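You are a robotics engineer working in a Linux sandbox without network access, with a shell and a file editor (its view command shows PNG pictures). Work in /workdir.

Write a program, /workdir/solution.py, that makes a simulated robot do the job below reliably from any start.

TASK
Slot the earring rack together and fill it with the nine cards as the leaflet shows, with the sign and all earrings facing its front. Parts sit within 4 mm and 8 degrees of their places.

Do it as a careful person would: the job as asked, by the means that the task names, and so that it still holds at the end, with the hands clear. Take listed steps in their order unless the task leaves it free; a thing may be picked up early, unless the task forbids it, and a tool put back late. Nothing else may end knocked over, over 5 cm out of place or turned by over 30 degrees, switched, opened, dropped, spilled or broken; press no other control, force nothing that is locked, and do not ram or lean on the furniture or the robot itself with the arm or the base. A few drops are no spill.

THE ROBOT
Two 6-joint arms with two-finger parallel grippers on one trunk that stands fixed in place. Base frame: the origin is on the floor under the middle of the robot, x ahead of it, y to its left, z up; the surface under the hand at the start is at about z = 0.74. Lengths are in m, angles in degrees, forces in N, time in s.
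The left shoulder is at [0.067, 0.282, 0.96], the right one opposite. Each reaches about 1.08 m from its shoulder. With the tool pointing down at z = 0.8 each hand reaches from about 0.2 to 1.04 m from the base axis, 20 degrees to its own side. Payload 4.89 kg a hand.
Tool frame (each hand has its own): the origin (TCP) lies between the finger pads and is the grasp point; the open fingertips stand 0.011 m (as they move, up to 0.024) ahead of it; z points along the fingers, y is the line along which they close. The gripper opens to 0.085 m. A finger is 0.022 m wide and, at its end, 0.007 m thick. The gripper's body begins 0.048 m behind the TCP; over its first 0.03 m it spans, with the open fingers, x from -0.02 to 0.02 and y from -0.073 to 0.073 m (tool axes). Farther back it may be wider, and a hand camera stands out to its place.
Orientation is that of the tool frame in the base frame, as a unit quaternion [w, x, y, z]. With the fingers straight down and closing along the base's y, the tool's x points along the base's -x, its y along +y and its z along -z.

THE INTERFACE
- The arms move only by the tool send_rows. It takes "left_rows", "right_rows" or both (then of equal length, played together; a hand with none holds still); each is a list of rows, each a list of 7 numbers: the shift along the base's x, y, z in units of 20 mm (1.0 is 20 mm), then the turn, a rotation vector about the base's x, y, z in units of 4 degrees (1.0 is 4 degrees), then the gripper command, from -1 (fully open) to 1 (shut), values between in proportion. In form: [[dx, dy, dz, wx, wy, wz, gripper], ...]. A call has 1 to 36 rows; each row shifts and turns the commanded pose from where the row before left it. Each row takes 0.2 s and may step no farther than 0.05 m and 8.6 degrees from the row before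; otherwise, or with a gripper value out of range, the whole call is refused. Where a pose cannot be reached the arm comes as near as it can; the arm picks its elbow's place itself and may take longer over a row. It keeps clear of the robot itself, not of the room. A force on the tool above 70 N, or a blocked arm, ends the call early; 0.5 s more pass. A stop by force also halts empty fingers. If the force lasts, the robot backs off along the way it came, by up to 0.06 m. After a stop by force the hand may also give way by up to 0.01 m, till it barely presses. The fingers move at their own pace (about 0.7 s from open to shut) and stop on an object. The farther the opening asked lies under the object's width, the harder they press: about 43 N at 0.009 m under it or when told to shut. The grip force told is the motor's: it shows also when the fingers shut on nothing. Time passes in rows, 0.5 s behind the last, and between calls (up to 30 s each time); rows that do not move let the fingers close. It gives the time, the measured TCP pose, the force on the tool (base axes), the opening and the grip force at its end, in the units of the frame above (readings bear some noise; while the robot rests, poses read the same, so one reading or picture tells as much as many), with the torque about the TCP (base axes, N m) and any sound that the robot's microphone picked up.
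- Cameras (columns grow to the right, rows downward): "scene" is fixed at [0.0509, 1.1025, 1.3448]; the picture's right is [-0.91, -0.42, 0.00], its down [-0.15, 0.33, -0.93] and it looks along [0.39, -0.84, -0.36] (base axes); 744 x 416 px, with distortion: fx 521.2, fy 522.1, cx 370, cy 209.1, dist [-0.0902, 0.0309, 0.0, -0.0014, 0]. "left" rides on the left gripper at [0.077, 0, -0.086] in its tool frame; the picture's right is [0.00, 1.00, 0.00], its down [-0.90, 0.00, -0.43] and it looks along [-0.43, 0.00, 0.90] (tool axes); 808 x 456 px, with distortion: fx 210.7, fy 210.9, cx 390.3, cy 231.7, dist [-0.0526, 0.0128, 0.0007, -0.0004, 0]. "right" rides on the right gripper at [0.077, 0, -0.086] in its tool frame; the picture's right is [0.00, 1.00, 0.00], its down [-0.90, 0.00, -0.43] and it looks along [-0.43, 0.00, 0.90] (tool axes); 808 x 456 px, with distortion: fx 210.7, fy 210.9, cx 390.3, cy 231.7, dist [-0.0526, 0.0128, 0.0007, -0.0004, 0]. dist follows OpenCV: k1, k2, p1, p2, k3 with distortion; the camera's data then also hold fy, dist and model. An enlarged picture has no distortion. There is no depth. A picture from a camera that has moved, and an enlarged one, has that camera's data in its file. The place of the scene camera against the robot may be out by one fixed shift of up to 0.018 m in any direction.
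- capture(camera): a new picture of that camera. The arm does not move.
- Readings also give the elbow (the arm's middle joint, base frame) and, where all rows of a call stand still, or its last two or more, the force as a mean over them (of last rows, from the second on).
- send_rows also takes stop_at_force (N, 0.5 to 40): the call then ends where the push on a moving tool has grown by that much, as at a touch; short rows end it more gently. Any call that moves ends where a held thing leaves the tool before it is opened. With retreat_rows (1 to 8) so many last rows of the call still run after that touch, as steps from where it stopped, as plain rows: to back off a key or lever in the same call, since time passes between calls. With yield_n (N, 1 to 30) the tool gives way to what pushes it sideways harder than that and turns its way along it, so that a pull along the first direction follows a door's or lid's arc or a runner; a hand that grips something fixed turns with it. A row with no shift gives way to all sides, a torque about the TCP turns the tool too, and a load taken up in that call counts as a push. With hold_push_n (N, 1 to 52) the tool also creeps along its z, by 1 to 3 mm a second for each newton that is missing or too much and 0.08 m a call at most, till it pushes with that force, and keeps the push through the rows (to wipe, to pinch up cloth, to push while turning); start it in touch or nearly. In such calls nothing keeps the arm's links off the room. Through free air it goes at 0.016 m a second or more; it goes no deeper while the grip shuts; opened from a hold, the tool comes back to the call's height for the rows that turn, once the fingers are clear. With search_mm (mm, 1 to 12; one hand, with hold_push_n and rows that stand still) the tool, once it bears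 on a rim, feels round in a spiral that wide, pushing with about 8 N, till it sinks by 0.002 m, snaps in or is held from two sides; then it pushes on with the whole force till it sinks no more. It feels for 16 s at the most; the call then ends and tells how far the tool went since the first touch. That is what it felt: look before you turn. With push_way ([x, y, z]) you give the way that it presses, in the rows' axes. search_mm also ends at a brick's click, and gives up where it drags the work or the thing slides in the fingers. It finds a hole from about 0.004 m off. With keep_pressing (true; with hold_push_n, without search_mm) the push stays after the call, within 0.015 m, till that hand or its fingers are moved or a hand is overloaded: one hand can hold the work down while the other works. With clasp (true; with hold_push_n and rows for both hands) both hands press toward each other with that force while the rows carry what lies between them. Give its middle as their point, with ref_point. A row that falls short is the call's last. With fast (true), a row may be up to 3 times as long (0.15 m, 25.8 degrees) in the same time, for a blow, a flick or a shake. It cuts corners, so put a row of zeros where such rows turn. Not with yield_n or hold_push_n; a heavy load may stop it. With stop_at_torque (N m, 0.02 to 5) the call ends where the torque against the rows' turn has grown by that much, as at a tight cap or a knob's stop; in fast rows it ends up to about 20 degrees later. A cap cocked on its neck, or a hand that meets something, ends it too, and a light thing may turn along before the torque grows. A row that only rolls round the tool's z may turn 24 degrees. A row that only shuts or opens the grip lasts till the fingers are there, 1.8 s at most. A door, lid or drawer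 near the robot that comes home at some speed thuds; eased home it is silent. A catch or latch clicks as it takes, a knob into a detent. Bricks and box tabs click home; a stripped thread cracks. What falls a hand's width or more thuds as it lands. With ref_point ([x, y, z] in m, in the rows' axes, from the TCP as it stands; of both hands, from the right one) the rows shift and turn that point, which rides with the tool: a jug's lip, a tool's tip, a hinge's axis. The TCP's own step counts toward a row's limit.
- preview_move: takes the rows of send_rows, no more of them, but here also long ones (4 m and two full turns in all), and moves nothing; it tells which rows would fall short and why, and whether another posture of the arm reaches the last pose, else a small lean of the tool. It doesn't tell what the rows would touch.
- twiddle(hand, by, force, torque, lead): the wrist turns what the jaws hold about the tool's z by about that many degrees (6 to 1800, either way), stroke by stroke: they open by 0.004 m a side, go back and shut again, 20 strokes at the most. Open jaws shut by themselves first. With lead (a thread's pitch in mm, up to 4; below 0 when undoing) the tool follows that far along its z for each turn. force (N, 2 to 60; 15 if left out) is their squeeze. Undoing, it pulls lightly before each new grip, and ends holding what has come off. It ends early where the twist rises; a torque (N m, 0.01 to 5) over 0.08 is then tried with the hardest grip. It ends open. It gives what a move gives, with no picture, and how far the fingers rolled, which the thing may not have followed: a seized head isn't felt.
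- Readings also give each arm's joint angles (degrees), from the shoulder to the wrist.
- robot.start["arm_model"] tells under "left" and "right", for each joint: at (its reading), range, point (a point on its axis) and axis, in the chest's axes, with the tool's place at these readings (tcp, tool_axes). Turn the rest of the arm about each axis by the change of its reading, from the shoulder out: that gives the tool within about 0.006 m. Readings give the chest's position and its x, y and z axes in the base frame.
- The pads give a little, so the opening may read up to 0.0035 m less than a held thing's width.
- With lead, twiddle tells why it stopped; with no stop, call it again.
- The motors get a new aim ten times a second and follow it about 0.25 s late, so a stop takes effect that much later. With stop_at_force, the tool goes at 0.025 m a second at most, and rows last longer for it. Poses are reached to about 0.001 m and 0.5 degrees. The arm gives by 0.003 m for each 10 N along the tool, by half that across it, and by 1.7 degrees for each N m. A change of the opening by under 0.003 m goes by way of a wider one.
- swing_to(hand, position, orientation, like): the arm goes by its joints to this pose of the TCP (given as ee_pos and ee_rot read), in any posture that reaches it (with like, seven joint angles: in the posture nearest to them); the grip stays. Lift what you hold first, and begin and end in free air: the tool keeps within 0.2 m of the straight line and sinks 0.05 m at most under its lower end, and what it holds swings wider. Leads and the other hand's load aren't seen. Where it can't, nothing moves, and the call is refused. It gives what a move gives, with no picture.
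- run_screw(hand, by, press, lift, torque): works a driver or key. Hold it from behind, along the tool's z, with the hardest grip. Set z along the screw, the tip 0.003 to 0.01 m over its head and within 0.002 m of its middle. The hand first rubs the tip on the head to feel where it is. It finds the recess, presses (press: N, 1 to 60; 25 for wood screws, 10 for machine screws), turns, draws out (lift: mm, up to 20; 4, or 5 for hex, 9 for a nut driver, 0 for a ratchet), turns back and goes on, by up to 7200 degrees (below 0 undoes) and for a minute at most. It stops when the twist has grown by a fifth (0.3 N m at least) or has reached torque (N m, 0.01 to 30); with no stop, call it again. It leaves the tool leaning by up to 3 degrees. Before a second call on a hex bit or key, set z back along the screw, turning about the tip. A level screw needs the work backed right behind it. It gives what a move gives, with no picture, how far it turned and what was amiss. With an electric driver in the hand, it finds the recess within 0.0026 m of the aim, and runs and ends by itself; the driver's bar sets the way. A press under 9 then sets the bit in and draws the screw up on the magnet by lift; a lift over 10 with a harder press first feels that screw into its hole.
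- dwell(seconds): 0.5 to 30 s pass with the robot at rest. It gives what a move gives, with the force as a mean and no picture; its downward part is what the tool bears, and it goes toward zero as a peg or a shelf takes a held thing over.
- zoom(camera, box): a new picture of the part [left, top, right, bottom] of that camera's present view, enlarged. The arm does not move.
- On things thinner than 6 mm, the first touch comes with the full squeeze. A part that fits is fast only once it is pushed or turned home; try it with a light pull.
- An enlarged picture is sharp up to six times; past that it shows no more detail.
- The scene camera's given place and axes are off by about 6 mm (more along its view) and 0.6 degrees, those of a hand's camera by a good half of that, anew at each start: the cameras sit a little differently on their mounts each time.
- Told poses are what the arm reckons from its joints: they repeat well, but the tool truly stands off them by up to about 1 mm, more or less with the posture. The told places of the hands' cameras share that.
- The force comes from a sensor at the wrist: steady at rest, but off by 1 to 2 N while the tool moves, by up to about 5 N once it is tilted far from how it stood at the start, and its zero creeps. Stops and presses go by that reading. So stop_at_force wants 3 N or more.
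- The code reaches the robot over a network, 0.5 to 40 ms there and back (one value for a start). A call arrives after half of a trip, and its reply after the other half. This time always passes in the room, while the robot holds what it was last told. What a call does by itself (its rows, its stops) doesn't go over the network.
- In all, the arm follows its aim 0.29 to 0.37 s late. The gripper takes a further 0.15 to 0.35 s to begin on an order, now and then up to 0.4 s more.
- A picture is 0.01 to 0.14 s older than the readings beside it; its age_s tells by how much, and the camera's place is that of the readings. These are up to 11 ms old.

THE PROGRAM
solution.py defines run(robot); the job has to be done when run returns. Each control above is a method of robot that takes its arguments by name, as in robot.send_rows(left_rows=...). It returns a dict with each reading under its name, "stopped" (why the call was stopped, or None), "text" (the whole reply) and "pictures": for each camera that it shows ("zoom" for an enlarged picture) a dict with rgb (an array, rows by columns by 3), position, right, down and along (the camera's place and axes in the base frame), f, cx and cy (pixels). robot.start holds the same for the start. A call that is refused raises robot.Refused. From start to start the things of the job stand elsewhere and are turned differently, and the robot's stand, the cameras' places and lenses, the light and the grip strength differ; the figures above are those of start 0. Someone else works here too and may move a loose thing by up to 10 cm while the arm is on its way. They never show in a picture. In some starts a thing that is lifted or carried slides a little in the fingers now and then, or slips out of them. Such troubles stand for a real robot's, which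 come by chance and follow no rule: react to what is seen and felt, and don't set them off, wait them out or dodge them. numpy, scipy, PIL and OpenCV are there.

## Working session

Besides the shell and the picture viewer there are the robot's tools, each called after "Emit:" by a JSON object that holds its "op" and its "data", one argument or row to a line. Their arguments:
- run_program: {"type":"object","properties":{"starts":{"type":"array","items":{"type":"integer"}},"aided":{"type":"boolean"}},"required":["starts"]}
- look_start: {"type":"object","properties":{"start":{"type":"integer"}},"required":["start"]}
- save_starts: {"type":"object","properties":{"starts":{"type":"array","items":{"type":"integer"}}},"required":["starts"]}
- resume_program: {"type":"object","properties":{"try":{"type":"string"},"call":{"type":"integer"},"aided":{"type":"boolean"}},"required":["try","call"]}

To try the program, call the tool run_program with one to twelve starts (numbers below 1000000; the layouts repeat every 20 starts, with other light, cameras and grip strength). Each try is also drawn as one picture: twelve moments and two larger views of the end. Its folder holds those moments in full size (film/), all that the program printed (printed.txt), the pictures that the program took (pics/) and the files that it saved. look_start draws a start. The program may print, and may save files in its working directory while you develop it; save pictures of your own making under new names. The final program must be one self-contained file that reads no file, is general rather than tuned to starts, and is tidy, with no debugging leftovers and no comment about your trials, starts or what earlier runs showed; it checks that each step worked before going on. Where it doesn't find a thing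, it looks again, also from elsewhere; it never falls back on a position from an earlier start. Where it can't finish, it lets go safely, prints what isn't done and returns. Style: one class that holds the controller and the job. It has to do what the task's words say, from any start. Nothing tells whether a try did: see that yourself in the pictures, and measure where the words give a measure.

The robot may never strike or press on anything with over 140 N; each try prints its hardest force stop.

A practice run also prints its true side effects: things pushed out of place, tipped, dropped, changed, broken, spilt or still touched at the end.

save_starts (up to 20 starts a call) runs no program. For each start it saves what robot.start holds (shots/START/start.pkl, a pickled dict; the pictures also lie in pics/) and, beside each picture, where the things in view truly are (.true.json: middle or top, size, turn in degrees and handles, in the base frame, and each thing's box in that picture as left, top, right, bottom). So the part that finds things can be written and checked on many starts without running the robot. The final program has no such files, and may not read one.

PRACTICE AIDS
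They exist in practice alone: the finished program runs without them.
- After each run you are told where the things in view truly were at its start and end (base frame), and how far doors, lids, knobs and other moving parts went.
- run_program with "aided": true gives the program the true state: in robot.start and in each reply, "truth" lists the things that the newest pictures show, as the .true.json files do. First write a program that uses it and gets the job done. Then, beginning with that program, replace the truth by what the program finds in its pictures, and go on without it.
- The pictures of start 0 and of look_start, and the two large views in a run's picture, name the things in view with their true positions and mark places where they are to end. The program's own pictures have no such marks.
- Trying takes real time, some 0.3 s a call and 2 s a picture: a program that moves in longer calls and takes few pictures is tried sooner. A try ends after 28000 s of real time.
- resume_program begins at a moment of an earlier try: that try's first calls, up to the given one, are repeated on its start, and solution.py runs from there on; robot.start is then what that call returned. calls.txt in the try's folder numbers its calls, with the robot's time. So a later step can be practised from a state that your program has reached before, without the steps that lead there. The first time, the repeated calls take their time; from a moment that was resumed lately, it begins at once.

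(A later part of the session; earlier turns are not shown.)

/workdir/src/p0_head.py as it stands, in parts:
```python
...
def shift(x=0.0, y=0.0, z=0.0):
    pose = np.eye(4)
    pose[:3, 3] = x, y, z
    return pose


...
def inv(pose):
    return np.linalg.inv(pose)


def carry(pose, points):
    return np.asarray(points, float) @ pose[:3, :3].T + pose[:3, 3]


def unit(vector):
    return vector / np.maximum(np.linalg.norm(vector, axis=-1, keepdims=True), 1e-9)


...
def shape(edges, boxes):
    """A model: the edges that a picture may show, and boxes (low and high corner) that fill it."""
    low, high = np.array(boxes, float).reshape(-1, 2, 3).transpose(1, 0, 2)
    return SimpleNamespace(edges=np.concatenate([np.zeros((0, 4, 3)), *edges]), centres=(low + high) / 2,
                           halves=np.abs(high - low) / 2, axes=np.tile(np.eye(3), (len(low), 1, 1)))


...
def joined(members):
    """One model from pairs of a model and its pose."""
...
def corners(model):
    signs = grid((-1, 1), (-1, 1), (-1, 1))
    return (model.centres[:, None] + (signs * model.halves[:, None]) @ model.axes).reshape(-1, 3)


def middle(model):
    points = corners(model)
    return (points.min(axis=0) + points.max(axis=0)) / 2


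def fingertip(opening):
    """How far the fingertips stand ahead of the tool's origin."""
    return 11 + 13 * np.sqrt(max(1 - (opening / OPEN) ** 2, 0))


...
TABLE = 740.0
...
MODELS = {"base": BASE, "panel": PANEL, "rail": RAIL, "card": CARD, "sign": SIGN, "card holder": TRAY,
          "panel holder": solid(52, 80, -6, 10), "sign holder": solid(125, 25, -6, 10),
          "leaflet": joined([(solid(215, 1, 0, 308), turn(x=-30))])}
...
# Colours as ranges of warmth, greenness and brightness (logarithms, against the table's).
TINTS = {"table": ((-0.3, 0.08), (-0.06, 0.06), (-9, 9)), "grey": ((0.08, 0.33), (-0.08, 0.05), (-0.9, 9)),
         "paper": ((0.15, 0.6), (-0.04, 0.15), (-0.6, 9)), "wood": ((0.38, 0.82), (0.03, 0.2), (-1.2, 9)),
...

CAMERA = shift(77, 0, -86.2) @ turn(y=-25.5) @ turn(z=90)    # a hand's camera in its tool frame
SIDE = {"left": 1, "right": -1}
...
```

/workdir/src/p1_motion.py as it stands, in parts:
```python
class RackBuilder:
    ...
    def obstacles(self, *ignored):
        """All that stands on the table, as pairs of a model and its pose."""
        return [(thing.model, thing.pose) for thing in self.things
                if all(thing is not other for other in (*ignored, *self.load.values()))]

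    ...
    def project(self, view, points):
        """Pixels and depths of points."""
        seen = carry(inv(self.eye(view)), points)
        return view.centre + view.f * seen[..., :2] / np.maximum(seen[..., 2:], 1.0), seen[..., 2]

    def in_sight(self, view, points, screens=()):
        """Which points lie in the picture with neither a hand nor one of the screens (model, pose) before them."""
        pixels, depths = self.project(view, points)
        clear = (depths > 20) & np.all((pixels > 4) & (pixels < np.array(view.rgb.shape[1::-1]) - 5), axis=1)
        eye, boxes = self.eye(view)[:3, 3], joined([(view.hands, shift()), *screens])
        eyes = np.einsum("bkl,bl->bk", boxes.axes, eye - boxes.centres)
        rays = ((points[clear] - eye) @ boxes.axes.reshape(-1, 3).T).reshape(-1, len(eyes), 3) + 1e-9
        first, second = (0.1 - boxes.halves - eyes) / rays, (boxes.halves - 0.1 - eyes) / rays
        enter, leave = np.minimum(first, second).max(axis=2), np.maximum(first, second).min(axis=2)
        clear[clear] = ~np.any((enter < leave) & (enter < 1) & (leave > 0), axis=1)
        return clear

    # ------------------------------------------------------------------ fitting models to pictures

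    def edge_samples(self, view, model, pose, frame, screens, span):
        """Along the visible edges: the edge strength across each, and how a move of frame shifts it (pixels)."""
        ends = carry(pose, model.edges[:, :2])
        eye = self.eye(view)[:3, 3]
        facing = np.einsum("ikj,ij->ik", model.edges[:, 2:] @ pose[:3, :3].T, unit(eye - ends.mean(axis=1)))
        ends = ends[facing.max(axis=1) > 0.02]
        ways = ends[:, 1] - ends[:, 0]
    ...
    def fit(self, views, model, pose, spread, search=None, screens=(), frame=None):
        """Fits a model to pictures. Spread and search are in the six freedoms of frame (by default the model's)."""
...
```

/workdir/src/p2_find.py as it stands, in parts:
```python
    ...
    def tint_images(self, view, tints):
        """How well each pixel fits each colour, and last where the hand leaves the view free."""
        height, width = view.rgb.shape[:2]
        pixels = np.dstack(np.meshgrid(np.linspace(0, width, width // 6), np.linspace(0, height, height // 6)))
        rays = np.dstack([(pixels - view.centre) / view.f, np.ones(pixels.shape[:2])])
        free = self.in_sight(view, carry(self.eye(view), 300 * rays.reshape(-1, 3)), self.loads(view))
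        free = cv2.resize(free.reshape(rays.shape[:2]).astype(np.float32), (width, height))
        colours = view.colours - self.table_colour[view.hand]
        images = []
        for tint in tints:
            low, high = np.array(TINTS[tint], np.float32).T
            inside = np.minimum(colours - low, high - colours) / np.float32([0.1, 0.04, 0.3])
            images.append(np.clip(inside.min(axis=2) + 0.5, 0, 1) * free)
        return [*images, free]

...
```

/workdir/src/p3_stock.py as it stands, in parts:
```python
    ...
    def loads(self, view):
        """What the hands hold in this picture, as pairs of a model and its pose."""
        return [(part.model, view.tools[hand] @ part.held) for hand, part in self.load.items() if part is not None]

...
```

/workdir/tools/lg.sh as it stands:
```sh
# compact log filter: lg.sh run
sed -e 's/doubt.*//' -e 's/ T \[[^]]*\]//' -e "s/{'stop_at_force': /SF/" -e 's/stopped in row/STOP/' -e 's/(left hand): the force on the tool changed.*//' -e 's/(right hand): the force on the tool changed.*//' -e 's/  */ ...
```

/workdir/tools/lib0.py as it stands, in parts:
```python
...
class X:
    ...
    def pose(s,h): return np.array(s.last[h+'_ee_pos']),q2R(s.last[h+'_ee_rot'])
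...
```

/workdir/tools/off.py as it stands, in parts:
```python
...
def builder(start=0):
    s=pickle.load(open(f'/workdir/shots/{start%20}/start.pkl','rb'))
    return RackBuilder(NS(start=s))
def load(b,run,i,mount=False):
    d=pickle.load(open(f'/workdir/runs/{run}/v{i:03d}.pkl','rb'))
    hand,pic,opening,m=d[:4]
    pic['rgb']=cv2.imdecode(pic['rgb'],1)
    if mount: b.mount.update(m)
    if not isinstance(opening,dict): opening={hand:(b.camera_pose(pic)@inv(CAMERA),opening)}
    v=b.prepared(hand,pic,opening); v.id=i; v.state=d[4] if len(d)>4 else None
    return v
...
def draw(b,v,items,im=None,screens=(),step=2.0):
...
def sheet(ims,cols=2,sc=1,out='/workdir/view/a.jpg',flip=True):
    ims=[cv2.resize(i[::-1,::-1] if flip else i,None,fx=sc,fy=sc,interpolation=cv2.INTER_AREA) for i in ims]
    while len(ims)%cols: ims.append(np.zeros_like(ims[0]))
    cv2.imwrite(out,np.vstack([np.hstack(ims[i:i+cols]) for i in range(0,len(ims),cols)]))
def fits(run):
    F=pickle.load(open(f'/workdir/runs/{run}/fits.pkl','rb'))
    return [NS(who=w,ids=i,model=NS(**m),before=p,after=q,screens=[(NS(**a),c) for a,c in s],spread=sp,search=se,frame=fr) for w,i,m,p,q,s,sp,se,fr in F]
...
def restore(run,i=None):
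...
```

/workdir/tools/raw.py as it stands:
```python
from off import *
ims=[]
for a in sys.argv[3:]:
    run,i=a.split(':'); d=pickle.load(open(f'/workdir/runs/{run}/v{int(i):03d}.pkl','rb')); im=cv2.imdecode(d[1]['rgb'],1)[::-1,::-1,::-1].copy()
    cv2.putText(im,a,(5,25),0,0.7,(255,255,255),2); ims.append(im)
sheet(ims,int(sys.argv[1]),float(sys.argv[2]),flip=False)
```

View /workdir/view/a.jpg

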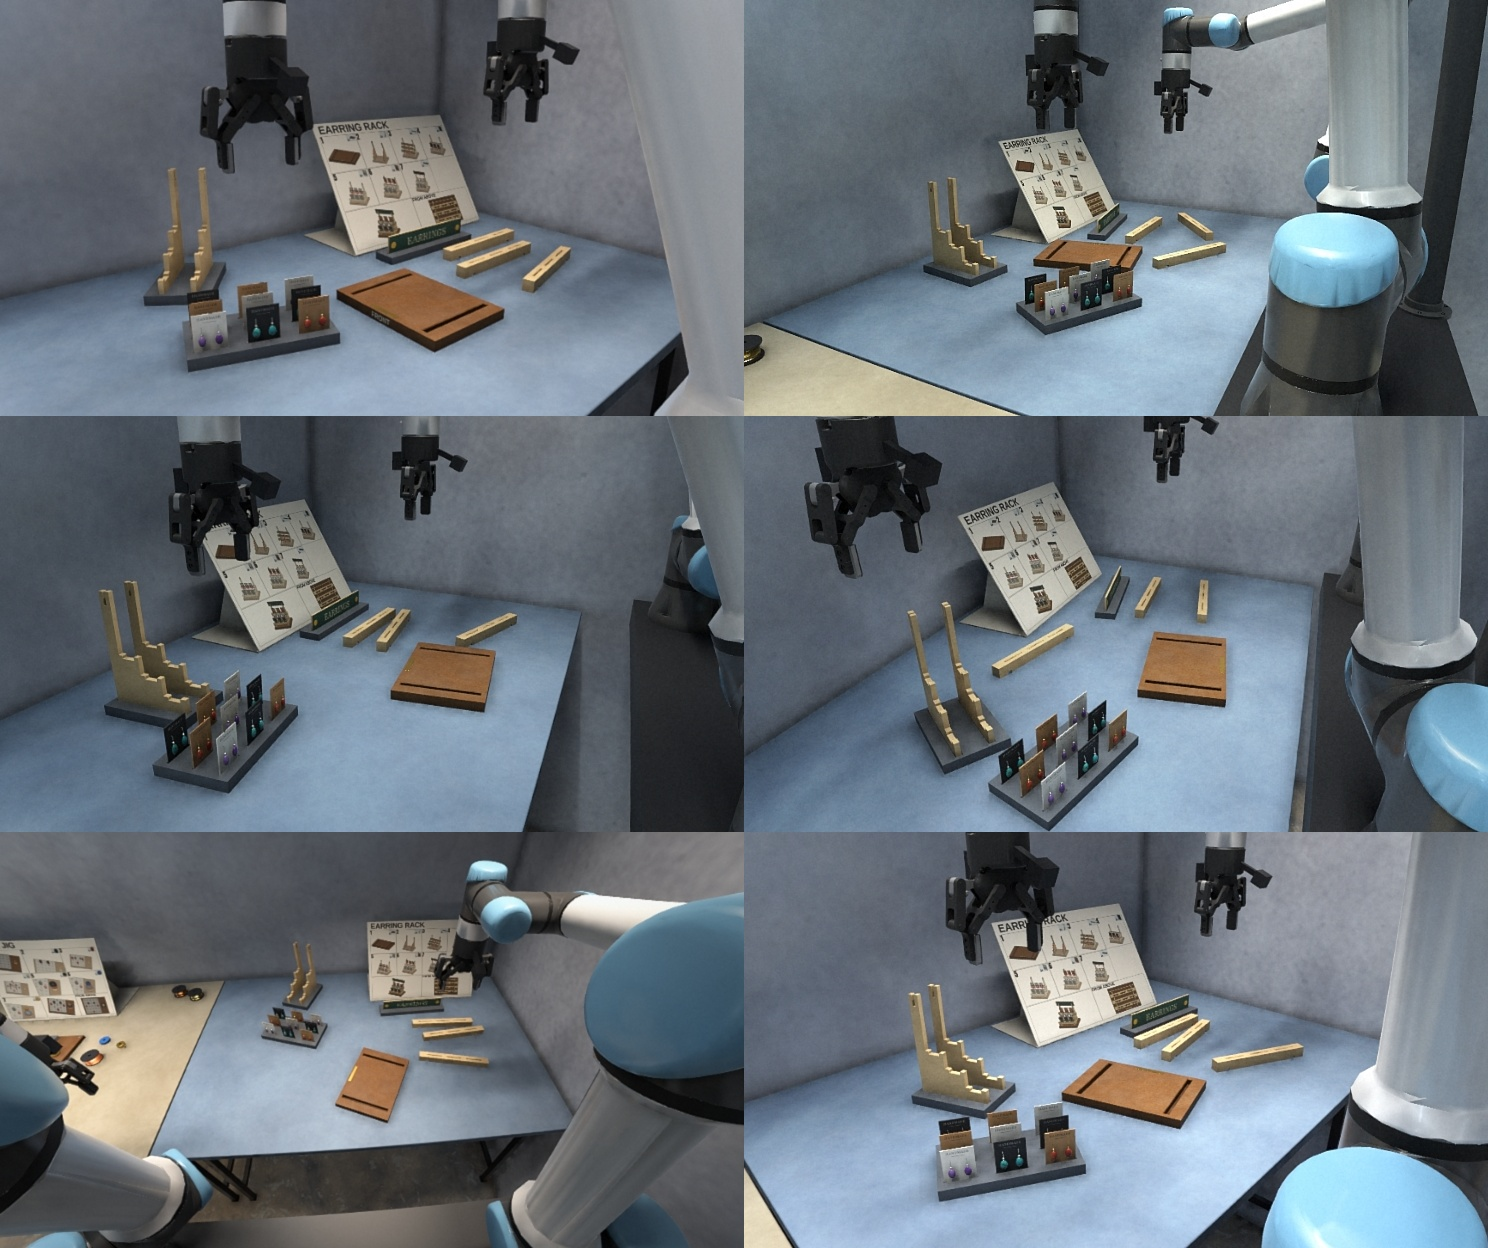

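```bash
cd /workdir; for r in 010_start15 010_start19; do echo == $r; sh tools/lg.sh $r | grep -n -B7 -A6 "not where" | cut -c1-170; done; for r in 010_start4 010_start9 010_start16; do echo == $r; sh tools/lg.sh $r | grep -m1 -B4 -A7 "slipped" | cut -c1-190; done
```

```text
== 010_start15
157-[114 t265] fit second_view v [40] m0.94 moved [-2.34 0.01 -0.54 -0.02 0.27 -0.28] 
158-[114 t265] fit fit_warily v [40] m0.98 moved [-0.03 -0.01 0.01 0.13 -0.06 -0.15] 
159-[114 t265] VERIFY rail 0.98 [-0.03 -0.01 0.01 0.13 -0.06 -0.15]
160-[114 t265] PLAN rail [667.05 -364.25 739.6 ] right tip [0. 0. 7.] z [-0.17 0. -0.98] x [-0.98 0. 0.17] seat [0. 32. 85.]
161-[115 t274] TRUTH slotted rail [645. -318. 752.] -90.0 0
162-[116 t274] fit refit v [41] m0.17 moved [-0. 7.36 0.01 -0. -0. 0.59] 
163-[118 t279] fit search v [42] m0.91 moved [1.4 -3.39 0.02 -0. -0. 0. ] 
164:[118 t279] SETBACK the rail was not where it had been
165-[118 t279] PLAN rail [642.44 -318.85 739.62] right tip [0. 0. 7.] z [-0.17 0. -0.98] x [-0.98 0. 0.17] seat [0. 32. 85.]
166-[120 t284] fit refit v [43] m0.79 moved [0.28 -0.83 0.69 0. 0.02 -0.05] 
167-[121 t287] play r 12 SF7} err [0.45 0.21 0.47 0.15 -0.04 0.02] F [0.1 -0.4 0.9] w42.5 
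168-[123 t290] play r 6 err [0.54 0.21 0.48 -0.25 0.21 -0.09] F [0.1 0.2 -0.5] w22.0 
169-[123 t290] held [0.75 -1.39 0.03] 0
170-[125 t300] play r 38 err [-0.19 -0.14 0.69 -0.16 0.03 -0.1 ] F [-0.9 0.4 -0.1] w22.0 
== 010_start19
120-[84 t195] VERIFY panel 0.85 [0.35 -0.13 -0.61 0.21 0.12 -0.09]
121-[84 t195] PLAN rail [565.09 -289.55 739.94] right tip [0. 0. 7.] z [0. 0. -1.] x [-1. 0. -0.] seat [0. -48. 25.]
122-[85 t200] TRUTH slotted rail [526. -240. 751.] -61.0 0
123-[86 t200] fit refit v [31] m0.21 moved [0.1 -2.93 -0. 0. 0. 1.49] 
124-[88 t205] fit search v [32] m0.99 moved [1.5 0.7 -0.05 -0. 0. 0.05] 
125-[88 t205] fit search v [32] m0.93 moved [3.24 -3.32 0.03 -0. -0. 0.53] 
126-[88 t205] fit search v [32] m1.00 moved [-3.11 -7.86 0.03 -0. -0. 0.77] 
127:[88 t205] SETBACK the rail was not where it had been
128-[88 t205] PLAN rail [526.48 -241.12 739.97] right tip [0. 0. 7.] z [0. 0. -1.] x [-1. 0. -0.] seat [0. -48. 25.]
129-[90 t212] fit refit v [33] m0.77 moved [0.12 -1.4 0.25 0. 0.01 0.06] 
130-[91 t215] play r 12 SF7} err [0.66 1.41 0. 0.39 -0.23 0.3 ] F [1. 0.3 0.9] w41.9 
131-[93 t219] play r 6 err [0.53 1.22 0.4 -0.02 -0.26 0.2 ] F [0.4 -0.1 -0.9] w22.1 
132-[93 t219] held [1.34 -0.55 0.54] 0
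133-[94 t225] held [1.35 -0.33 0.53] 0
== 010_start4
[145 t345] play l 10 SF7} err [-0.36 0.9 0.85 0. 0. 0.16] F [-0.5 0.6 0.6] w17.0 
[147 t348] play l 5 err [-0.41 0.58 0.95 0. 0. 0.16] F [-0.1 0.3 0.1] w1.2 
[147 t348] held [0.2 -2.29 -0.1 ] 0
[148 t353] held [0.15 -2.2 -0.1 ] 0
[148 t360] SETBACK the black card slipped out of the fingers
[149 t363] TRUTH black earring card [685. -182. 765.] 13.0 144
[154 t370] fit refit v [51, 52, 53] m0.00 moved [0. 0. 0. 0. 0. 0.] 
[154 t370] fit fit_warily v [51, 52, 53] m0.00 moved [0. 0. 0. 0. 0. 0.] 
[154 t370] fit fit_warily v [51, 52, 53] m0.00 moved [0. 0. 0. 0. 0. 0.] 
[154 t370] fit fit_warily v [51, 52, 53] m0.00 moved [0. 0. 0. 0. 0. 0.] 
[154 t370] fit fit_warily v [51, 52, 53] m0.00 moved [0. 0. 0. 0. 0. 0.] 
[154 t370] fit fit_warily v [51, 52, 53] m0.06 moved [0.13 -0.1 0.5 -1.01 -0.79 0.02] 
== 010_start9
[137 t322] fit refit v [46] m0.80 moved [0.12 0.37 -0.05 -0.02 -0.05 -0. ] 
[138 t325] play l 10 SF7} err [-0.09 0.43 0.03 -0.16 -0.01 0.56] F [0.4 -0.1 0.3] w17.2 
[140 t327] play l 5 err [-0.27 0.3 0.63 0. 0. 0.56] F [0. 0.1 -0.1] w1.3 
[140 t327] held [-0.5 -1.85 -0.48] 0
[140 t333] SETBACK the black card slipped out of the fingers
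[141 t336] TRUTH black earring card [639. 120. 743.] -20.0 90
[146 t345] fit refit v [47, 48, 49] m0.91 moved [0.31 0.21 -0.98 -0.02 0.01 -0.01] 
[146 t345] fit fit_warily v [47, 48, 49] m0.09 moved [-1.65 -1.13 -0.48 0.18 0.53 0.16] 
[146 t345] fit fit_warily v [47, 48, 49] m0.25 moved [5.51 -16.8 -5.82 10.51 2.1 -1.05] 
[146 t345] fit fit_warily v [47, 48, 49] m0.23 moved [13.77 3.15 3.6 -1.23 7.45 -0.06] 
[146 t345] fit fit_warily v [47, 48, 49] m0.22 moved [14.83 5.98 3.37 -0.74 2.86 4.98] 
[146 t345] fit fit_warily v [47, 48, 49] m0.03 moved [1.65 0.46 0.89 0.7 -0.84 0.54] 
== 010_start16
[274 t638] fit refit v [88] m0.81 moved [0.51 0.18 -0.33 0.1 -0.01 -0.01] 
[275 t641] play l 10 SF7} err [-0.17 0.05 -0.03 -0.12 0.2 -0.02] F [0. -0.2 0.6] w16.7 
[277 t644] play l 5 err [-0.43 0.2 -0.23 0.35 0.08 -0.02] F [0.1 -0.1 -0.4] w1.4 
[277 t644] held [-0.56 -2.19 0.11] 1
[277 t648] SETBACK the brown card slipped out of the fingers
[278 t655] TRUTH brown earring card [573. 402. 761.] -119.0 90
[283 t664] fit refit v [89, 90, 91] m0.87 moved [-0.38 -0.24 0.23 -0.03 0.02 -0.01] 
[283 t664] fit fit_warily v [89, 90, 91] m0.17 moved [0.23 -0.51 0.01 -0.43 0.59 0.33] 
[283 t664] fit fit_warily v [89, 90, 91] m0.46 moved [-0.32 -5.46 -0.45 12.24 -0.03 -0.3 ] 
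[283 t664] fit fit_warily v [89, 90, 91] m0.13 moved [-9.69 -0.19 0.01 -0.08 2.2 -0.36] 
[283 t664] fit fit_warily v [89, 90, 91] m0.43 moved [1.25 -10.31 -1.52 3.99 1.47 1.86] 
[283 t664] fit fit_warily v [89, 90, 91] m0.03 moved [0.19 1.5 -1.47 2.21 0.82 1.7 ] 
```

```bash
cd /workdir; for r in 010_start4 010_start9 010_start16; do sh tools/lg.sh $r | grep "LOCATE\|SETBACK\|TRUTH.*card" | tail -12 | cut -c1-170;  ls runs/$r/v*.pkl | wc -l; done
```

```text
[148 t360] SETBACK the black card slipped out of the fingers
[149 t363] TRUTH black earring card [685. -182. 765.] 13.0 144
[154 t370] LOCATE black card 0.25 [105.94 322.24 131.73 -3.95 -7.57 129.33] [691. -164.65 921.59]
[154 t370] SETBACK the black card was not found again
[160 t383] LOCATE black card 0.28 [100.46 313.17 128.37 0.64 1.15 118.06] [685.91 -159.96 917.89]
[160 t383] SETBACK the black card was not found again
[166 t396] LOCATE black card 0.25 [104.9 319.63 135.6 -3.05 -0.62 129.26] [690.6 -165.17 925.44]
[166 t396] SETBACK the black card was not found again
[172 t409] LOCATE black card 0.27 [103.22 316.29 141.17 -4.42 0.81 128.48] [689.19 -162.17 930.87]
[172 t409] SETBACK the black card was not found again
64
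[140 t333] SETBACK the black card slipped out of the fingers
[141 t336] TRUTH black earring card [639. 120. 743.] -20.0 90
[146 t345] LOCATE black card 0.25 [4.45 -10.99 -4.82 10.51 2.1 -1.05] [694.8 214.54 771.58]
[146 t345] SETBACK the black card was not found again
[152 t358] LOCATE black card 0.26 [5.24 -11.67 -4.91 10.46 1.66 -1.48] [693.77 214.24 772.34]
[152 t358] SETBACK the black card was not found again
[158 t372] LOCATE black card 0.23 [0.41 0.82 6.77 -4.88 -0.52 -0.2 ] [713.67 222.8 786.16]
[158 t372] SETBACK the black card was not found again
[164 t385] LOCATE black card 0.24 [4.78 -12.73 -5.28 9.55 3.23 -1.33] [693.67 213.76 771.57]
[164 t385] SETBACK the black card was not found again
60
[252 t587] TRUTH brown earring card [571. 50. 875.] 19.0 1
[269 t625] TRUTH brown earring card [510. 29. 875.] 18.0 0
[277 t648] SETBACK the brown card slipped out of the fingers
[278 t655] TRUTH brown earring card [573. 402. 761.] -119.0 90
[283 t664] LOCATE brown card 0.46 [-0.27 1.26 0.79 12.24 -0.03 -0.3 ] [601.94 388.09 778.15]
[283 t664] SETBACK the brown card was not found again
[289 t678] LOCATE brown card 0.42 [-0.62 -0.77 -0.46 10.37 0.99 0.79] [600.87 387.56 777.42]
[289 t678] SETBACK the brown card was not found again
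[295 t692] LOCATE brown card 0.44 [-0.7 -0.56 -0.32 10.37 0.78 0.58] [601.24 388.14 777.11]
[295 t692] SETBACK the brown card was not found again
[301 t706] LOCATE brown card 0.46 [-2.02 -1.27 -0.19 10.23 0.57 2. ] [601.49 389.49 777.07]
[301 t706] SETBACK the brown card was not found again
102
```

```bash
cd /workdir/tools; python3 raw.py 3 0.75 010_start4:51 010_start4:52 010_start4:53 010_start9:47 010_start9:48 010_start9:49 010_start16:89 010_start16:90 010_start16:91
```

```text
(no output)
```

View /workdir/view/a.jpg

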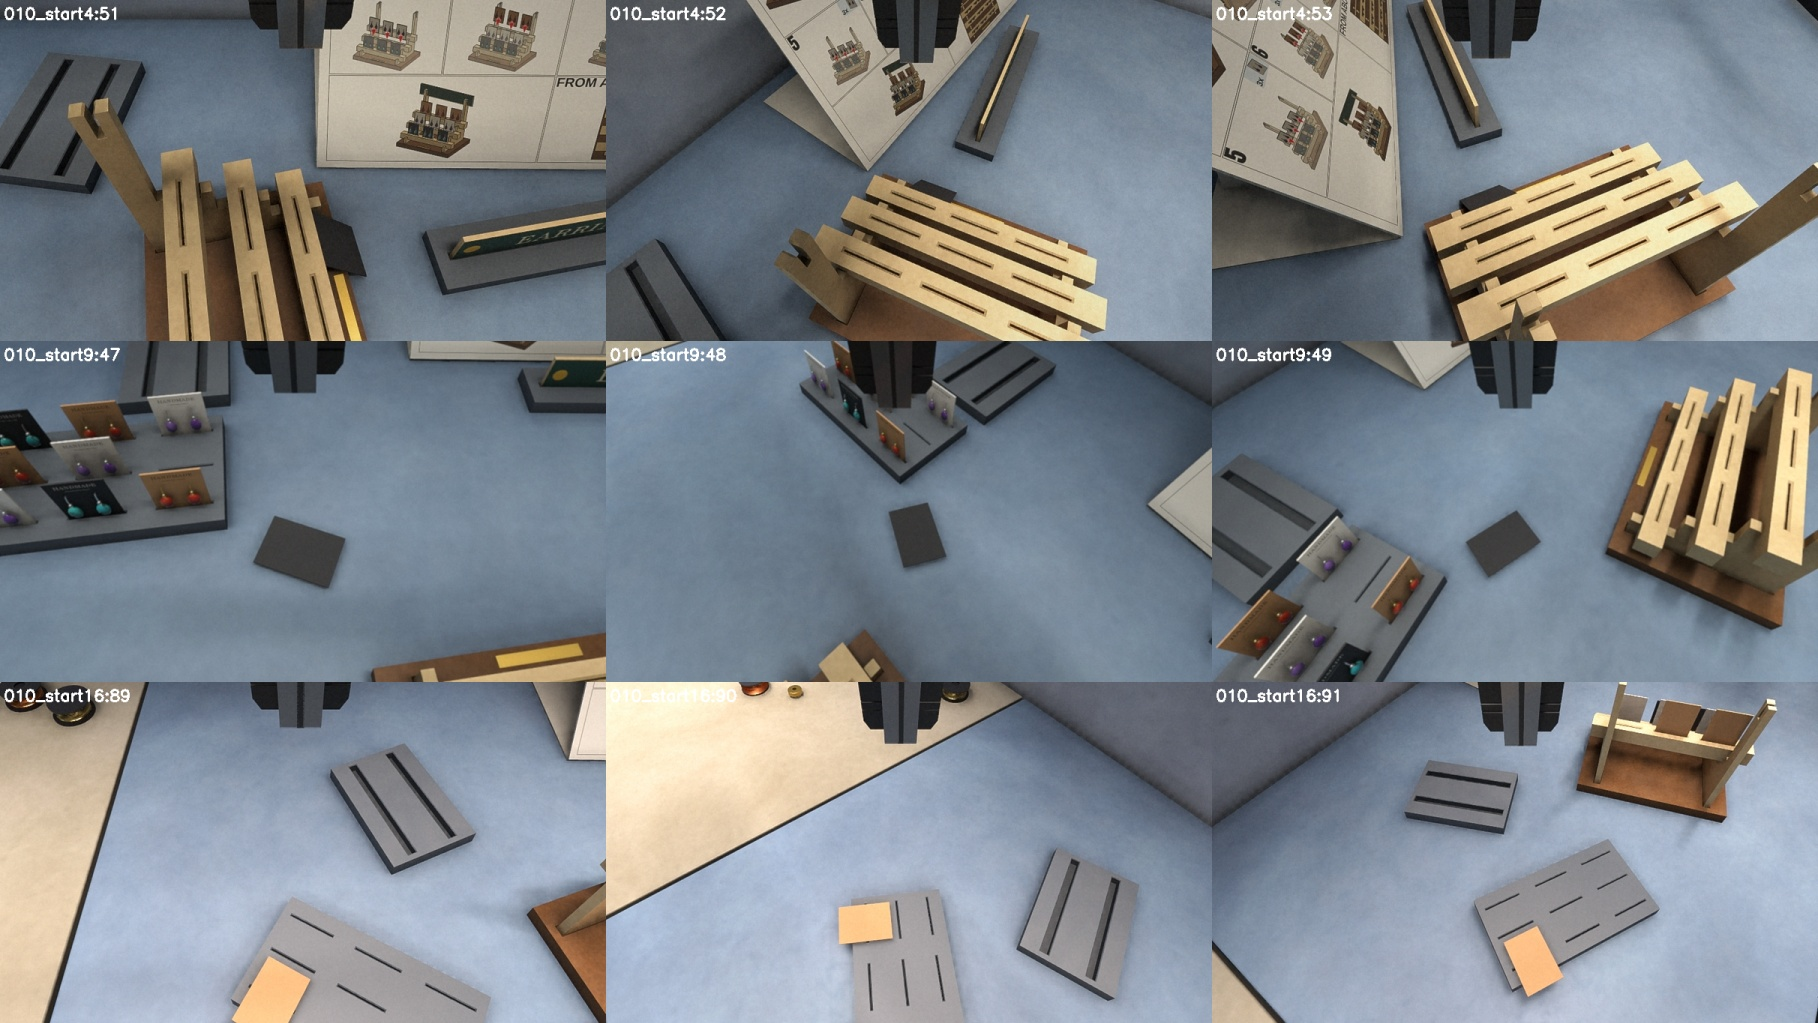

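```bash
cd /workdir && cp -r src src_bak_010 && python3 - <<'E'
import re
p='src/p1_motion.py'; s=open(p).read()
old=s[s.index('    def in_sight(self'):s.index('    # ------------------------------------------------------------------ fitting models')]
new='''    def free_run(self, view, points, screens):
        """The share of the way from the camera to each point at which a hand or a screen (model, pose) is met."""
        eye, boxes = self.eye(view)[:3, 3], joined([(view.hands, shift()), *screens])
        eyes = np.einsum("bkl,bl->bk", boxes.axes, eye - boxes.centres)
        rays = ((points - eye) @ boxes.axes.reshape(-1, 3).T).reshape(-1, len(eyes), 3) + 1e-9
        first, second = (0.1 - boxes.halves - eyes) / rays, (boxes.halves - 0.1 - eyes) / rays
        enter, leave = np.minimum(first, second).max(axis=2), np.maximum(first, second).min(axis=2)
        return np.where((enter < leave) & (leave > 0), enter, np.inf).min(axis=1)

    def in_sight(self, view, points, screens=()):
        """Which points lie in the picture with neither a hand nor one of the screens before them."""
        pixels, depths = self.project(view, points)
        clear = (depths > 20) & np.all((pixels > 4) & (pixels < np.array(view.rgb.shape[1::-1]) - 5), axis=1)
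        clear[clear] = self.free_run(view, points[clear], screens) >= 1
        return clear

    def depth_image(self, view, screens):
        """For each pixel, the depth of the nearest hand or screen."""
        height, width = view.rgb.shape[:2]
        pixels = np.dstack(np.meshgrid(np.arange(2, width, 4), np.arange(2, height, 4)))
        rays = np.dstack([(pixels - view.centre) / view.f, np.ones(pixels.shape[:2])])
        depths = np.float32([self.free_run(view, carry(self.eye(view), row), screens) for row in rays])
        return cv2.resize(depths, (width, height), interpolation=cv2.INTER_NEAREST)

'''
s=s.replace(old,new); open(p,'w').write(s)
p='src/p2_find.py'; s=open(p).read()
old=s[s.index('        height, width = view.rgb.shape[:2]\n        pixels = np.dstack'):s.index('        colours = view.colours - self.table_colour[view.hand]')]
s=s.replace(old,'        free = np.isinf(self.depth_image(view, self.loads(view))).astype(np.float32)\n')
s=s.rstrip('\n')+'''

    # ------------------------------------------------------------------ finding a part that may lie in any way

    def clues(self, view, screens):
        """What a picture shows besides the screens: the distances to new edges, by direction, and to covered table."""
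        edges = cv2.Canny(*(np.int16(np.clip(30 * slope / view.grain, -20000, 20000)) for slope in view.slopes), 45, 90, L2gradient=True) > 0
        known = np.zeros(edges.shape, np.uint8)
        points = along_edges(joined(screens), 20000)[0]
        columns, rows = np.rint(self.project(view, points[self.in_sight(view, points, screens)])[0]).astype(int).T
        known[rows, columns] = 1
        scale = view.f / (self.eye(view)[2, 3] - TABLE)
        depth = self.depth_image(view, screens)
        edges &= (cv2.dilate(known, np.ones((2 * int(scale) + 3,) * 2)) == 0) & (depth > 120)
        slope_u, slope_v = view.slopes
        doubled = np.arctan2(np.sum(-2 * slope_u * slope_v, axis=2), np.sum(slope_v ** 2 - slope_u ** 2, axis=2))
        masks = [~edges | (np.cos(doubled - 2 * np.pi * k / DIRECTIONS) < np.cos(0.6)) for k in range(DIRECTIONS)]
        masks.append(np.isinf(depth) & (self.tint_images(view, ["bare"])[0] > 0.5))
        distances = [cv2.distanceTransform(mask.astype(np.uint8), cv2.DIST_L2, 3) / scale for mask in masks]
        return SimpleNamespace(view=view, depth=depth, distances=distances, scale=scale)

    def likeness(self, clue, model, poses, slack):
        """How well a model at each of these poses lies on a picture's new edges, within slack, and off bare table."""
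        near = [np.maximum(1 - distance / slack, 0) for distance in clue.distances]
        layers = [layer - cv2.blur(layer, (int(8 * slack * clue.scale) | 1,) * 2) for layer in near[:-1]] + [2 * near[-1] - 2]
        layers, depth = (np.pad(images, ((0, 0), (1, 1), (1, 1))) for images in (np.float32(layers), clue.depth[None]))
        points, ways = along_edges(model, int(10 + 70 / slack))
        points = np.r_[points, within_boxes(model, 8)]
        view, scores = clue.view, []
        for chunk in np.array_split(np.float32(inv(self.eye(view))[:3]) @ poses, len(poses) // 4000 + 1):
            x, y, z = chunk.transpose(1, 0, 2) @ np.float32(np.c_[points, np.ones(len(points))].T)
            dx, dy, dz = chunk[..., :3].transpose(1, 0, 2) @ np.float32(ways.T)
            x, y, count = x / np.maximum(z, 1), y / np.maximum(z, 1), len(ways)
            layer = np.full(x.shape, DIRECTIONS)
            layer[:, :count] = np.rint(np.arctan2(dy - y[:, :count] * dz, dx - x[:, :count] * dz) * (DIRECTIONS / np.pi)).astype(int) % DIRECTIONS
            columns, rows = (np.clip(np.float32(view.f) * a + np.float32(centre + 1.5), 0, size - 1).astype(int)
                             for a, centre, size in zip((x, y), view.centre, depth.shape[:0:-1]))
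            evidence = layers[layer, rows, columns] * (z < depth[0, rows, columns] + slack)
            scores.append(evidence[:, :count].mean(axis=1) + evidence[:, count:].mean(axis=1))
        return np.concatenate(scores)

    def hunt(self, views, part, centre, radius, guesses):
        """Likely poses of a part round a place, best first: many are drawn by lot, and the good ones improved."""
        lot, count = np.random.default_rng(len(views)), 400000
        clues = [self.clues(view, self.obstacles(part) + self.loads(view)) for view in views]
        pivot = shift(*middle(part.model))
        model = joined([(part.model, inv(pivot))])
        extent = corners(model).max(axis=0)
        leans = np.c_[lot.uniform(-180, 180, count), np.maximum(lot.uniform(-50, 90, count), 0)]
        poses = np.tile(np.eye(4, dtype=np.float32), (count, 1, 1))
        poses[:, :3, :3] = Rotation.from_euler("ZX", leans, degrees=True).as_matrix() @ lot.choice(CUBE_TURNS, count)
        poses[:, :2, 3] = centre[:2] + lot.uniform(-radius, radius, (count, 2))
        poses[:, 2, 3] = TABLE + np.abs(poses[:, 2, :3]) @ extent + lot.choice([0, 0, 18, 110], count) * lot.uniform(0, 1, count) ** 0.5
        poses[:2000] = lot.choice(guesses, 2000) @ pivot
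        levers = np.sqrt(np.sum(extent ** 2) - extent ** 2)
        for slack, kept, tries in ((10, count, 1), (8, 6000, 16), (6, 2000, 30), (4.5, 700, 60), (3.5, 300, 80), (2.5, 120, 120), (2, 60, 150)):
            steps = np.tile(np.eye(4, dtype=np.float32), (tries, 1, 1))
            spread = slack * np.linspace(0, 1, tries)[:, None] * lot.normal(size=(tries, 6))
            steps[:, :3, 3], steps[:, :3, :3] = 0.7 * spread[:, :3], Rotation.from_rotvec(spread[:, 3:] / levers).as_matrix()
            trials = (poses[:kept, None] @ steps).reshape(-1, 4, 4)
            trials[:, 2, 3] = np.maximum(trials[:, 2, 3], TABLE - 2 + np.abs(trials[:, 2, :3]) @ extent / 2)
            scores = sum(self.likeness(clue, model, trials, slack) for clue in clues).reshape(-1, tries)
            order = np.argsort(-scores.max(axis=1))
            poses, scores = trials[order * tries + scores.argmax(axis=1)[order]], scores.max(axis=1)[order]
        return poses.astype(float) @ inv(pivot), scores / len(views)

'''
open(p,'w').write(s)
p='src/p0_head.py'; s=open(p).read()
s=s.replace('''def fingertip(opening):''','''def along_edges(model, count):
    """Points spread evenly over a model's edges, and the edges' directions there."""
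    ways = model.edges[:, 1] - model.edges[:, 0]
    lengths = np.r_[0, np.cumsum(np.linalg.norm(ways, axis=1))]
    edge, shares = np.divmod(np.interp((np.arange(count) + 0.3) * lengths[-1] / count, lengths, np.arange(len(lengths))), 1)
    return model.edges[edge.astype(int), 0] + shares[:, None] * ways[edge.astype(int)], unit(ways[edge.astype(int)])


def within_boxes(model, count):
    """Points spread over a model's inside."""
    points = (corners(model).reshape(-1, 8, 3) + model.centres[:, None]).reshape(-1, 3) / 2
    areas = np.cumsum(np.repeat(model.halves.prod(axis=1) / model.halves.min(axis=1), 8))
    return points[np.searchsorted(areas, (np.arange(count) + 0.5) * areas[-1] / count)]


def fingertip(opening):''')
s=s.replace('''TINTS = {"table": ((-0.3, 0.08), (-0.06, 0.06), (-9, 9)),''','''TINTS = {"table": ((-0.3, 0.08), (-0.06, 0.06), (-9, 9)), "bare": ((-0.3, 0.08), (-0.06, 0.06), (-0.7, 0.7)),
        ''')
s=s.replace('''CAMERA = shift(77''','''CUBE_TURNS = Rotation.create_group("O").as_matrix()
DIRECTIONS = 12    # into how many classes the directions of edges are sorted
CAMERA = shift(77''')
open(p,'w').write(s)
E
cat > tools/t_hunt.py <<'E'
from off import *
def case(run,ids,radius=130,show=True):
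    b,v=restore(run,ids[0]); views=[load(b,run,i,True) for i in ids]
    part=next(t for t in b.things if t.origin is not None and t.seat is None)
    t0=time.time()
    poses,scores=b.hunt(views,part,part.pose[:3,3],radius,[part.origin[1],part.pose])
    m=middle(part.model); seen=[]
    print(run,part.name,'lost at',carry(part.pose,m),'t',round(time.time()-t0,1))
    for p,s in zip(poses,scores):
        c=carry(p,m)
        if all(np.linalg.norm(c-k)>5 for k in seen) and len(seen)<4:
            f=b.fit(views,part.model,p,(3,3,3,4,4,4),None,b.obstacles(part),p@shift(*m))
            print('  ',c,round(s,2),'n',sum(np.linalg.norm(carry(q,m)-c)<5 for q in poses),'fit',carry(f.pose,m),round(f.match,2),'normal',f.pose[:3,1]); seen.append(c)
    ims=[]
    for v in views:
        c=b.clues(v,b.obstacles(part)); im=draw(b,v,[(part.model,poses[0])],screens=b.obstacles(part))
        im[np.min(c.distances[:-1],axis=0)==0]=(0,255,255); im[(c.distances[-1]>0),1]//=2
        ims.append(im)
    return ims
if __name__=='__main__':
    ims=case('010_start4',[51,52,53])+case('010_start9',[47,48,49])+case('010_start16',[89,90,91])
    sheet(ims,3,0.75)
E
cd tools && python3 t_hunt.py
```

```text
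010_start4 black card lost at [ 687.82 -150.71  917.62] t 5.8
   [ 684.37 -179.69  768.13] 0.29 n 1 fit [ 683.99 -180.53  765.63] 0.96 normal [ 0.18 -0.78  0.59]
   [ 804.94 -207.68  852.93] 0.25 n 1 fit [ 805.66 -207.62  851.15] 0.61 normal [ 0.95 -0.    0.32]
   [ 806.34 -169.19  759.38] 0.23 n 3 fit [ 805.08 -169.31  759.83] 0.52 normal [-0.    1.   -0.04]
   [ 769.39 -197.55  788.6 ] 0.22 n 6 fit [ 769.54 -197.65  788.32] 0.42 normal [-0.99 -0.   -0.16]
010_start9 black card lost at [616.62 113.86 881.87] t 4.9
   [638.73 119.05 742.88] 0.64 n 50 fit [639.   119.29 741.11] 0.95 normal [-0.06  0.    1.  ]
   [638.31 119.27 748.16] 0.59 n 51 fit [638.72 119.3  745.95] 0.95 normal [ 0.06 -0.   -1.  ]
010_start16 brown card lost at [608.42 376.82 996.79] t 4.3
   [572.63 402.05 767.18] 0.59 n 27 fit [572.79 401.97 766.25] 1.0 normal [-0.01  0.01 -1.  ]
   [572.76 401.93 761.91] 0.56 n 44 fit [572.73 402.   761.42] 1.0 normal [ 0.01 -0.01  1.  ]
   [572.75 400.12 772.39] 0.36 n 4 fit [572.77 401.91 766.59] 1.0 normal [-0.03  0.02 -1.  ]
   [573.85 400.97 756.13] 0.35 n 21 fit [572.82 401.96 761.15] 1.0 normal [-0.02  0.02  1.  ]
```

View /workdir/view/a.jpg

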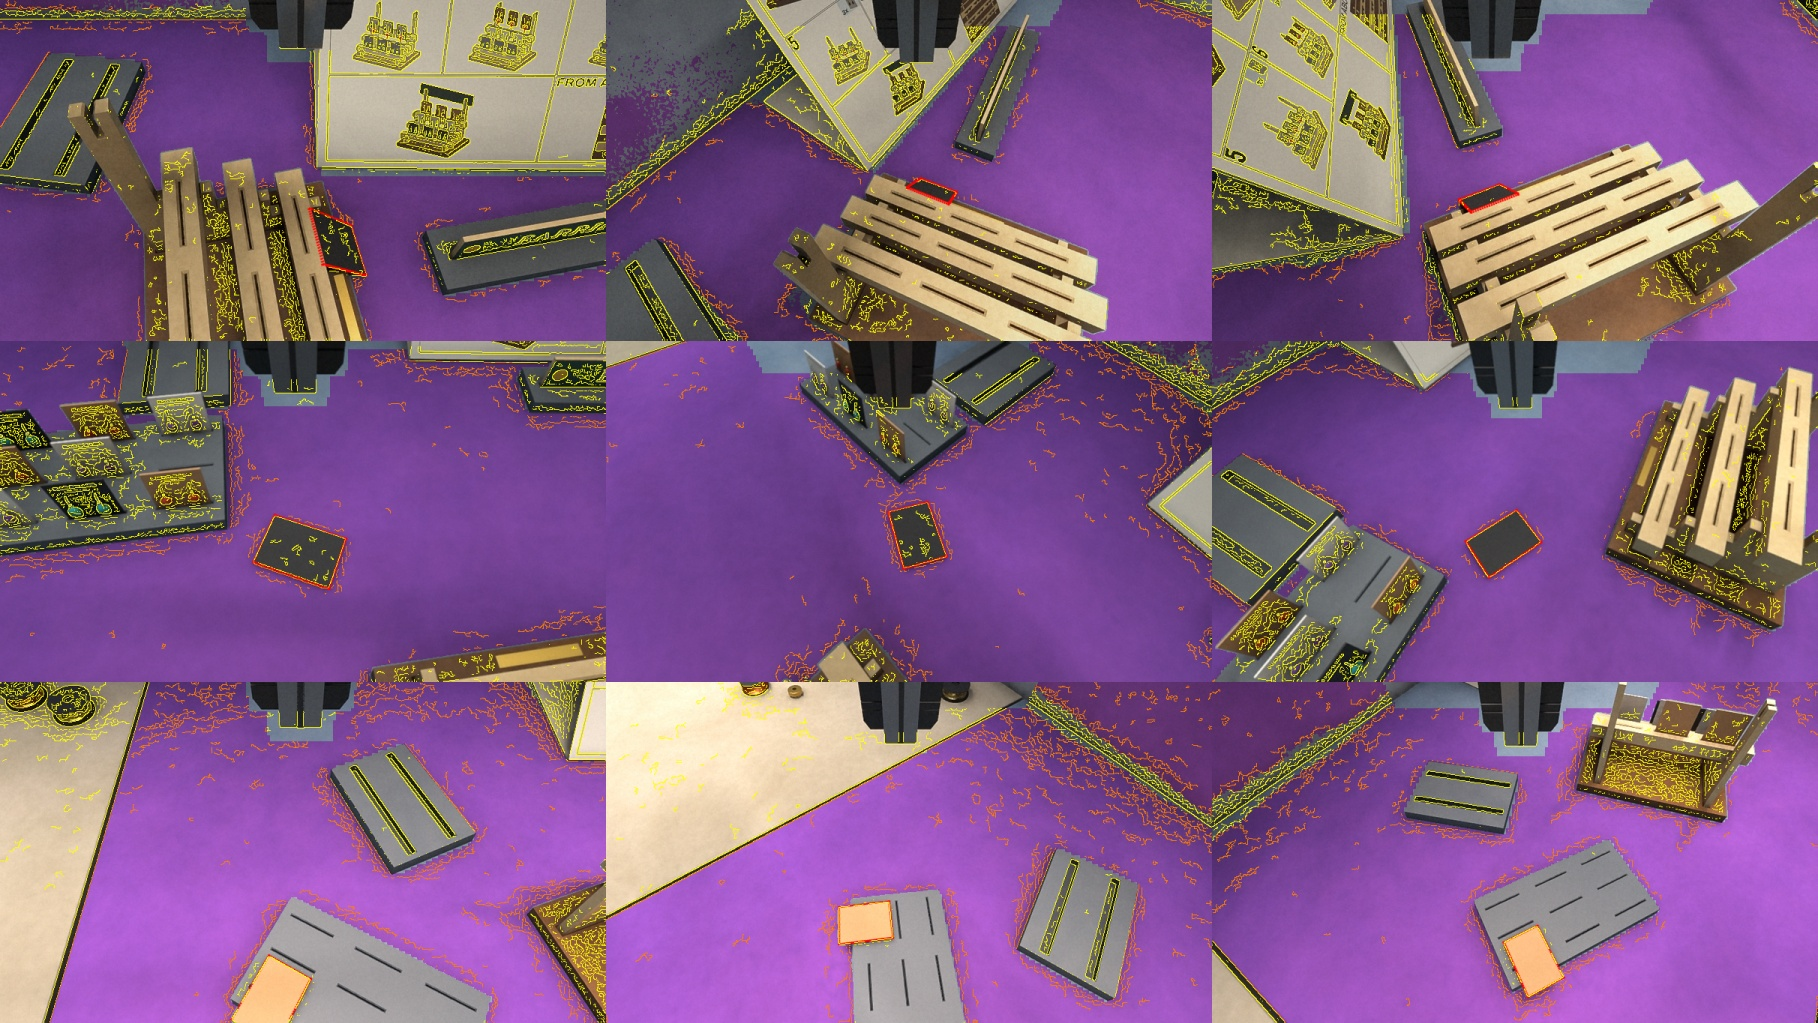

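```bash
cd /workdir && python3 - <<'E'
p='src/p2_find.py'; s=open(p).read()
s=s.replace("45, 90, L2gradient","120, 220, L2gradient")
s=s.replace("""& (depth > 120)
""","""& (depth > 120)
        edges &= np.isinf(depth) | (depth < self.depth_image(view, [screen for screen in screens if screen[0] is MODELS["leaflet"]]))
""")
open(p,'w').write(s)
E
cd tools && python3 t_hunt.py
```

```text
010_start4 black card lost at [ 687.82 -150.71  917.62] t 5.4
   [ 685.01 -185.49  767.84] 0.35 n 2 fit [ 684.85 -184.37  768.41] 0.96 normal [-0.18  0.78 -0.59]
   [ 804.83 -169.51  765.87] 0.33 n 11 fit [ 806.33 -169.3   766.45] 0.46 normal [ 0.05  1.   -0.02]
   [ 683.85 -179.82  768.69] 0.31 n 2 fit [ 683.98 -180.52  765.67] 0.96 normal [ 0.18 -0.78  0.59]
   [ 812.8  -168.81  761.99] 0.31 n 7 fit [ 813.12 -169.34  761.99] 0.44 normal [ 0.02  1.   -0.09]
010_start9 black card lost at [616.62 113.86 881.87] t 4.8
   [639.02 119.11 741.49] 0.72 n 42 fit [639.   119.29 740.93] 0.98 normal [-0.07  0.01  1.  ]
   [638.6  119.43 747.32] 0.7 n 52 fit [638.73 119.3  745.94] 0.95 normal [ 0.05 -0.   -1.  ]
010_start16 brown card lost at [608.42 376.82 996.79] t 4.3
   [572.73 402.09 762.34] 0.6 n 51 fit [572.72 401.99 761.46] 1.0 normal [ 0.02 -0.    1.  ]
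   [573.21 401.91 767.99] 0.48 n 28 fit [572.81 401.97 766.35] 1.0 normal [-0.03  0.   -1.  ]
   [573.89 402.11 756.86] 0.39 n 21 fit [572.78 401.97 761.24] 1.0 normal [0.   0.01 1.  ]
```

```bash
cd /workdir/tools && cat > t_face.py <<'E'
from off import *
out=[]
for run in ('010_start2','010_start8','010_start10','010_start17'):
    F=fits(run); b=builder(int(run.split('start')[1]))
    L=[f for f in F if f.who=='fit_warily' and len(f.model.edges)==12 and len(f.ids)==2]
    for f in L[::max(len(L)//4,1)][:4]:
        best=None
        for i in f.ids:
            v=load(b,run,i,True)
            c=-f.after[:3,1]@unit(b.eye(v)[:3,3]-f.after[:3,3])
            if best is None or abs(c)>abs(best[0]): best=(c,v)
        c,v=best
        g=np.dstack(np.meshgrid(np.arange(-28,28,.25),[-3.0],np.arange(70,-6,-.25),indexing='ij')).reshape(-1,3) if 0 else np.array([[(x,-3,z) for x in np.arange(-28,28,.25)] for z in np.arange(70,-6,-.25)])
        u=b.project(v,carry(f.after,g))[0].astype(np.float32)
        im=cv2.remap(v.rgb[:,:,::-1].copy(),u,None,cv2.INTER_CUBIC)
        for z in range(0,70,10): cv2.line(im,(0,(70-z)*4),(15,(70-z)*4),(0,0,255),1); cv2.putText(im,str(z),(0,(70-z)*4-2),0,.4,(0,0,255))
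        cv2.putText(im,f'{c:.2f}',(150,15),0,.5,(0,255,255))
        out.append(im)
sheet(out,8,1,flip=False)
E
python3 t_face.py
```

```text
(no output)
```

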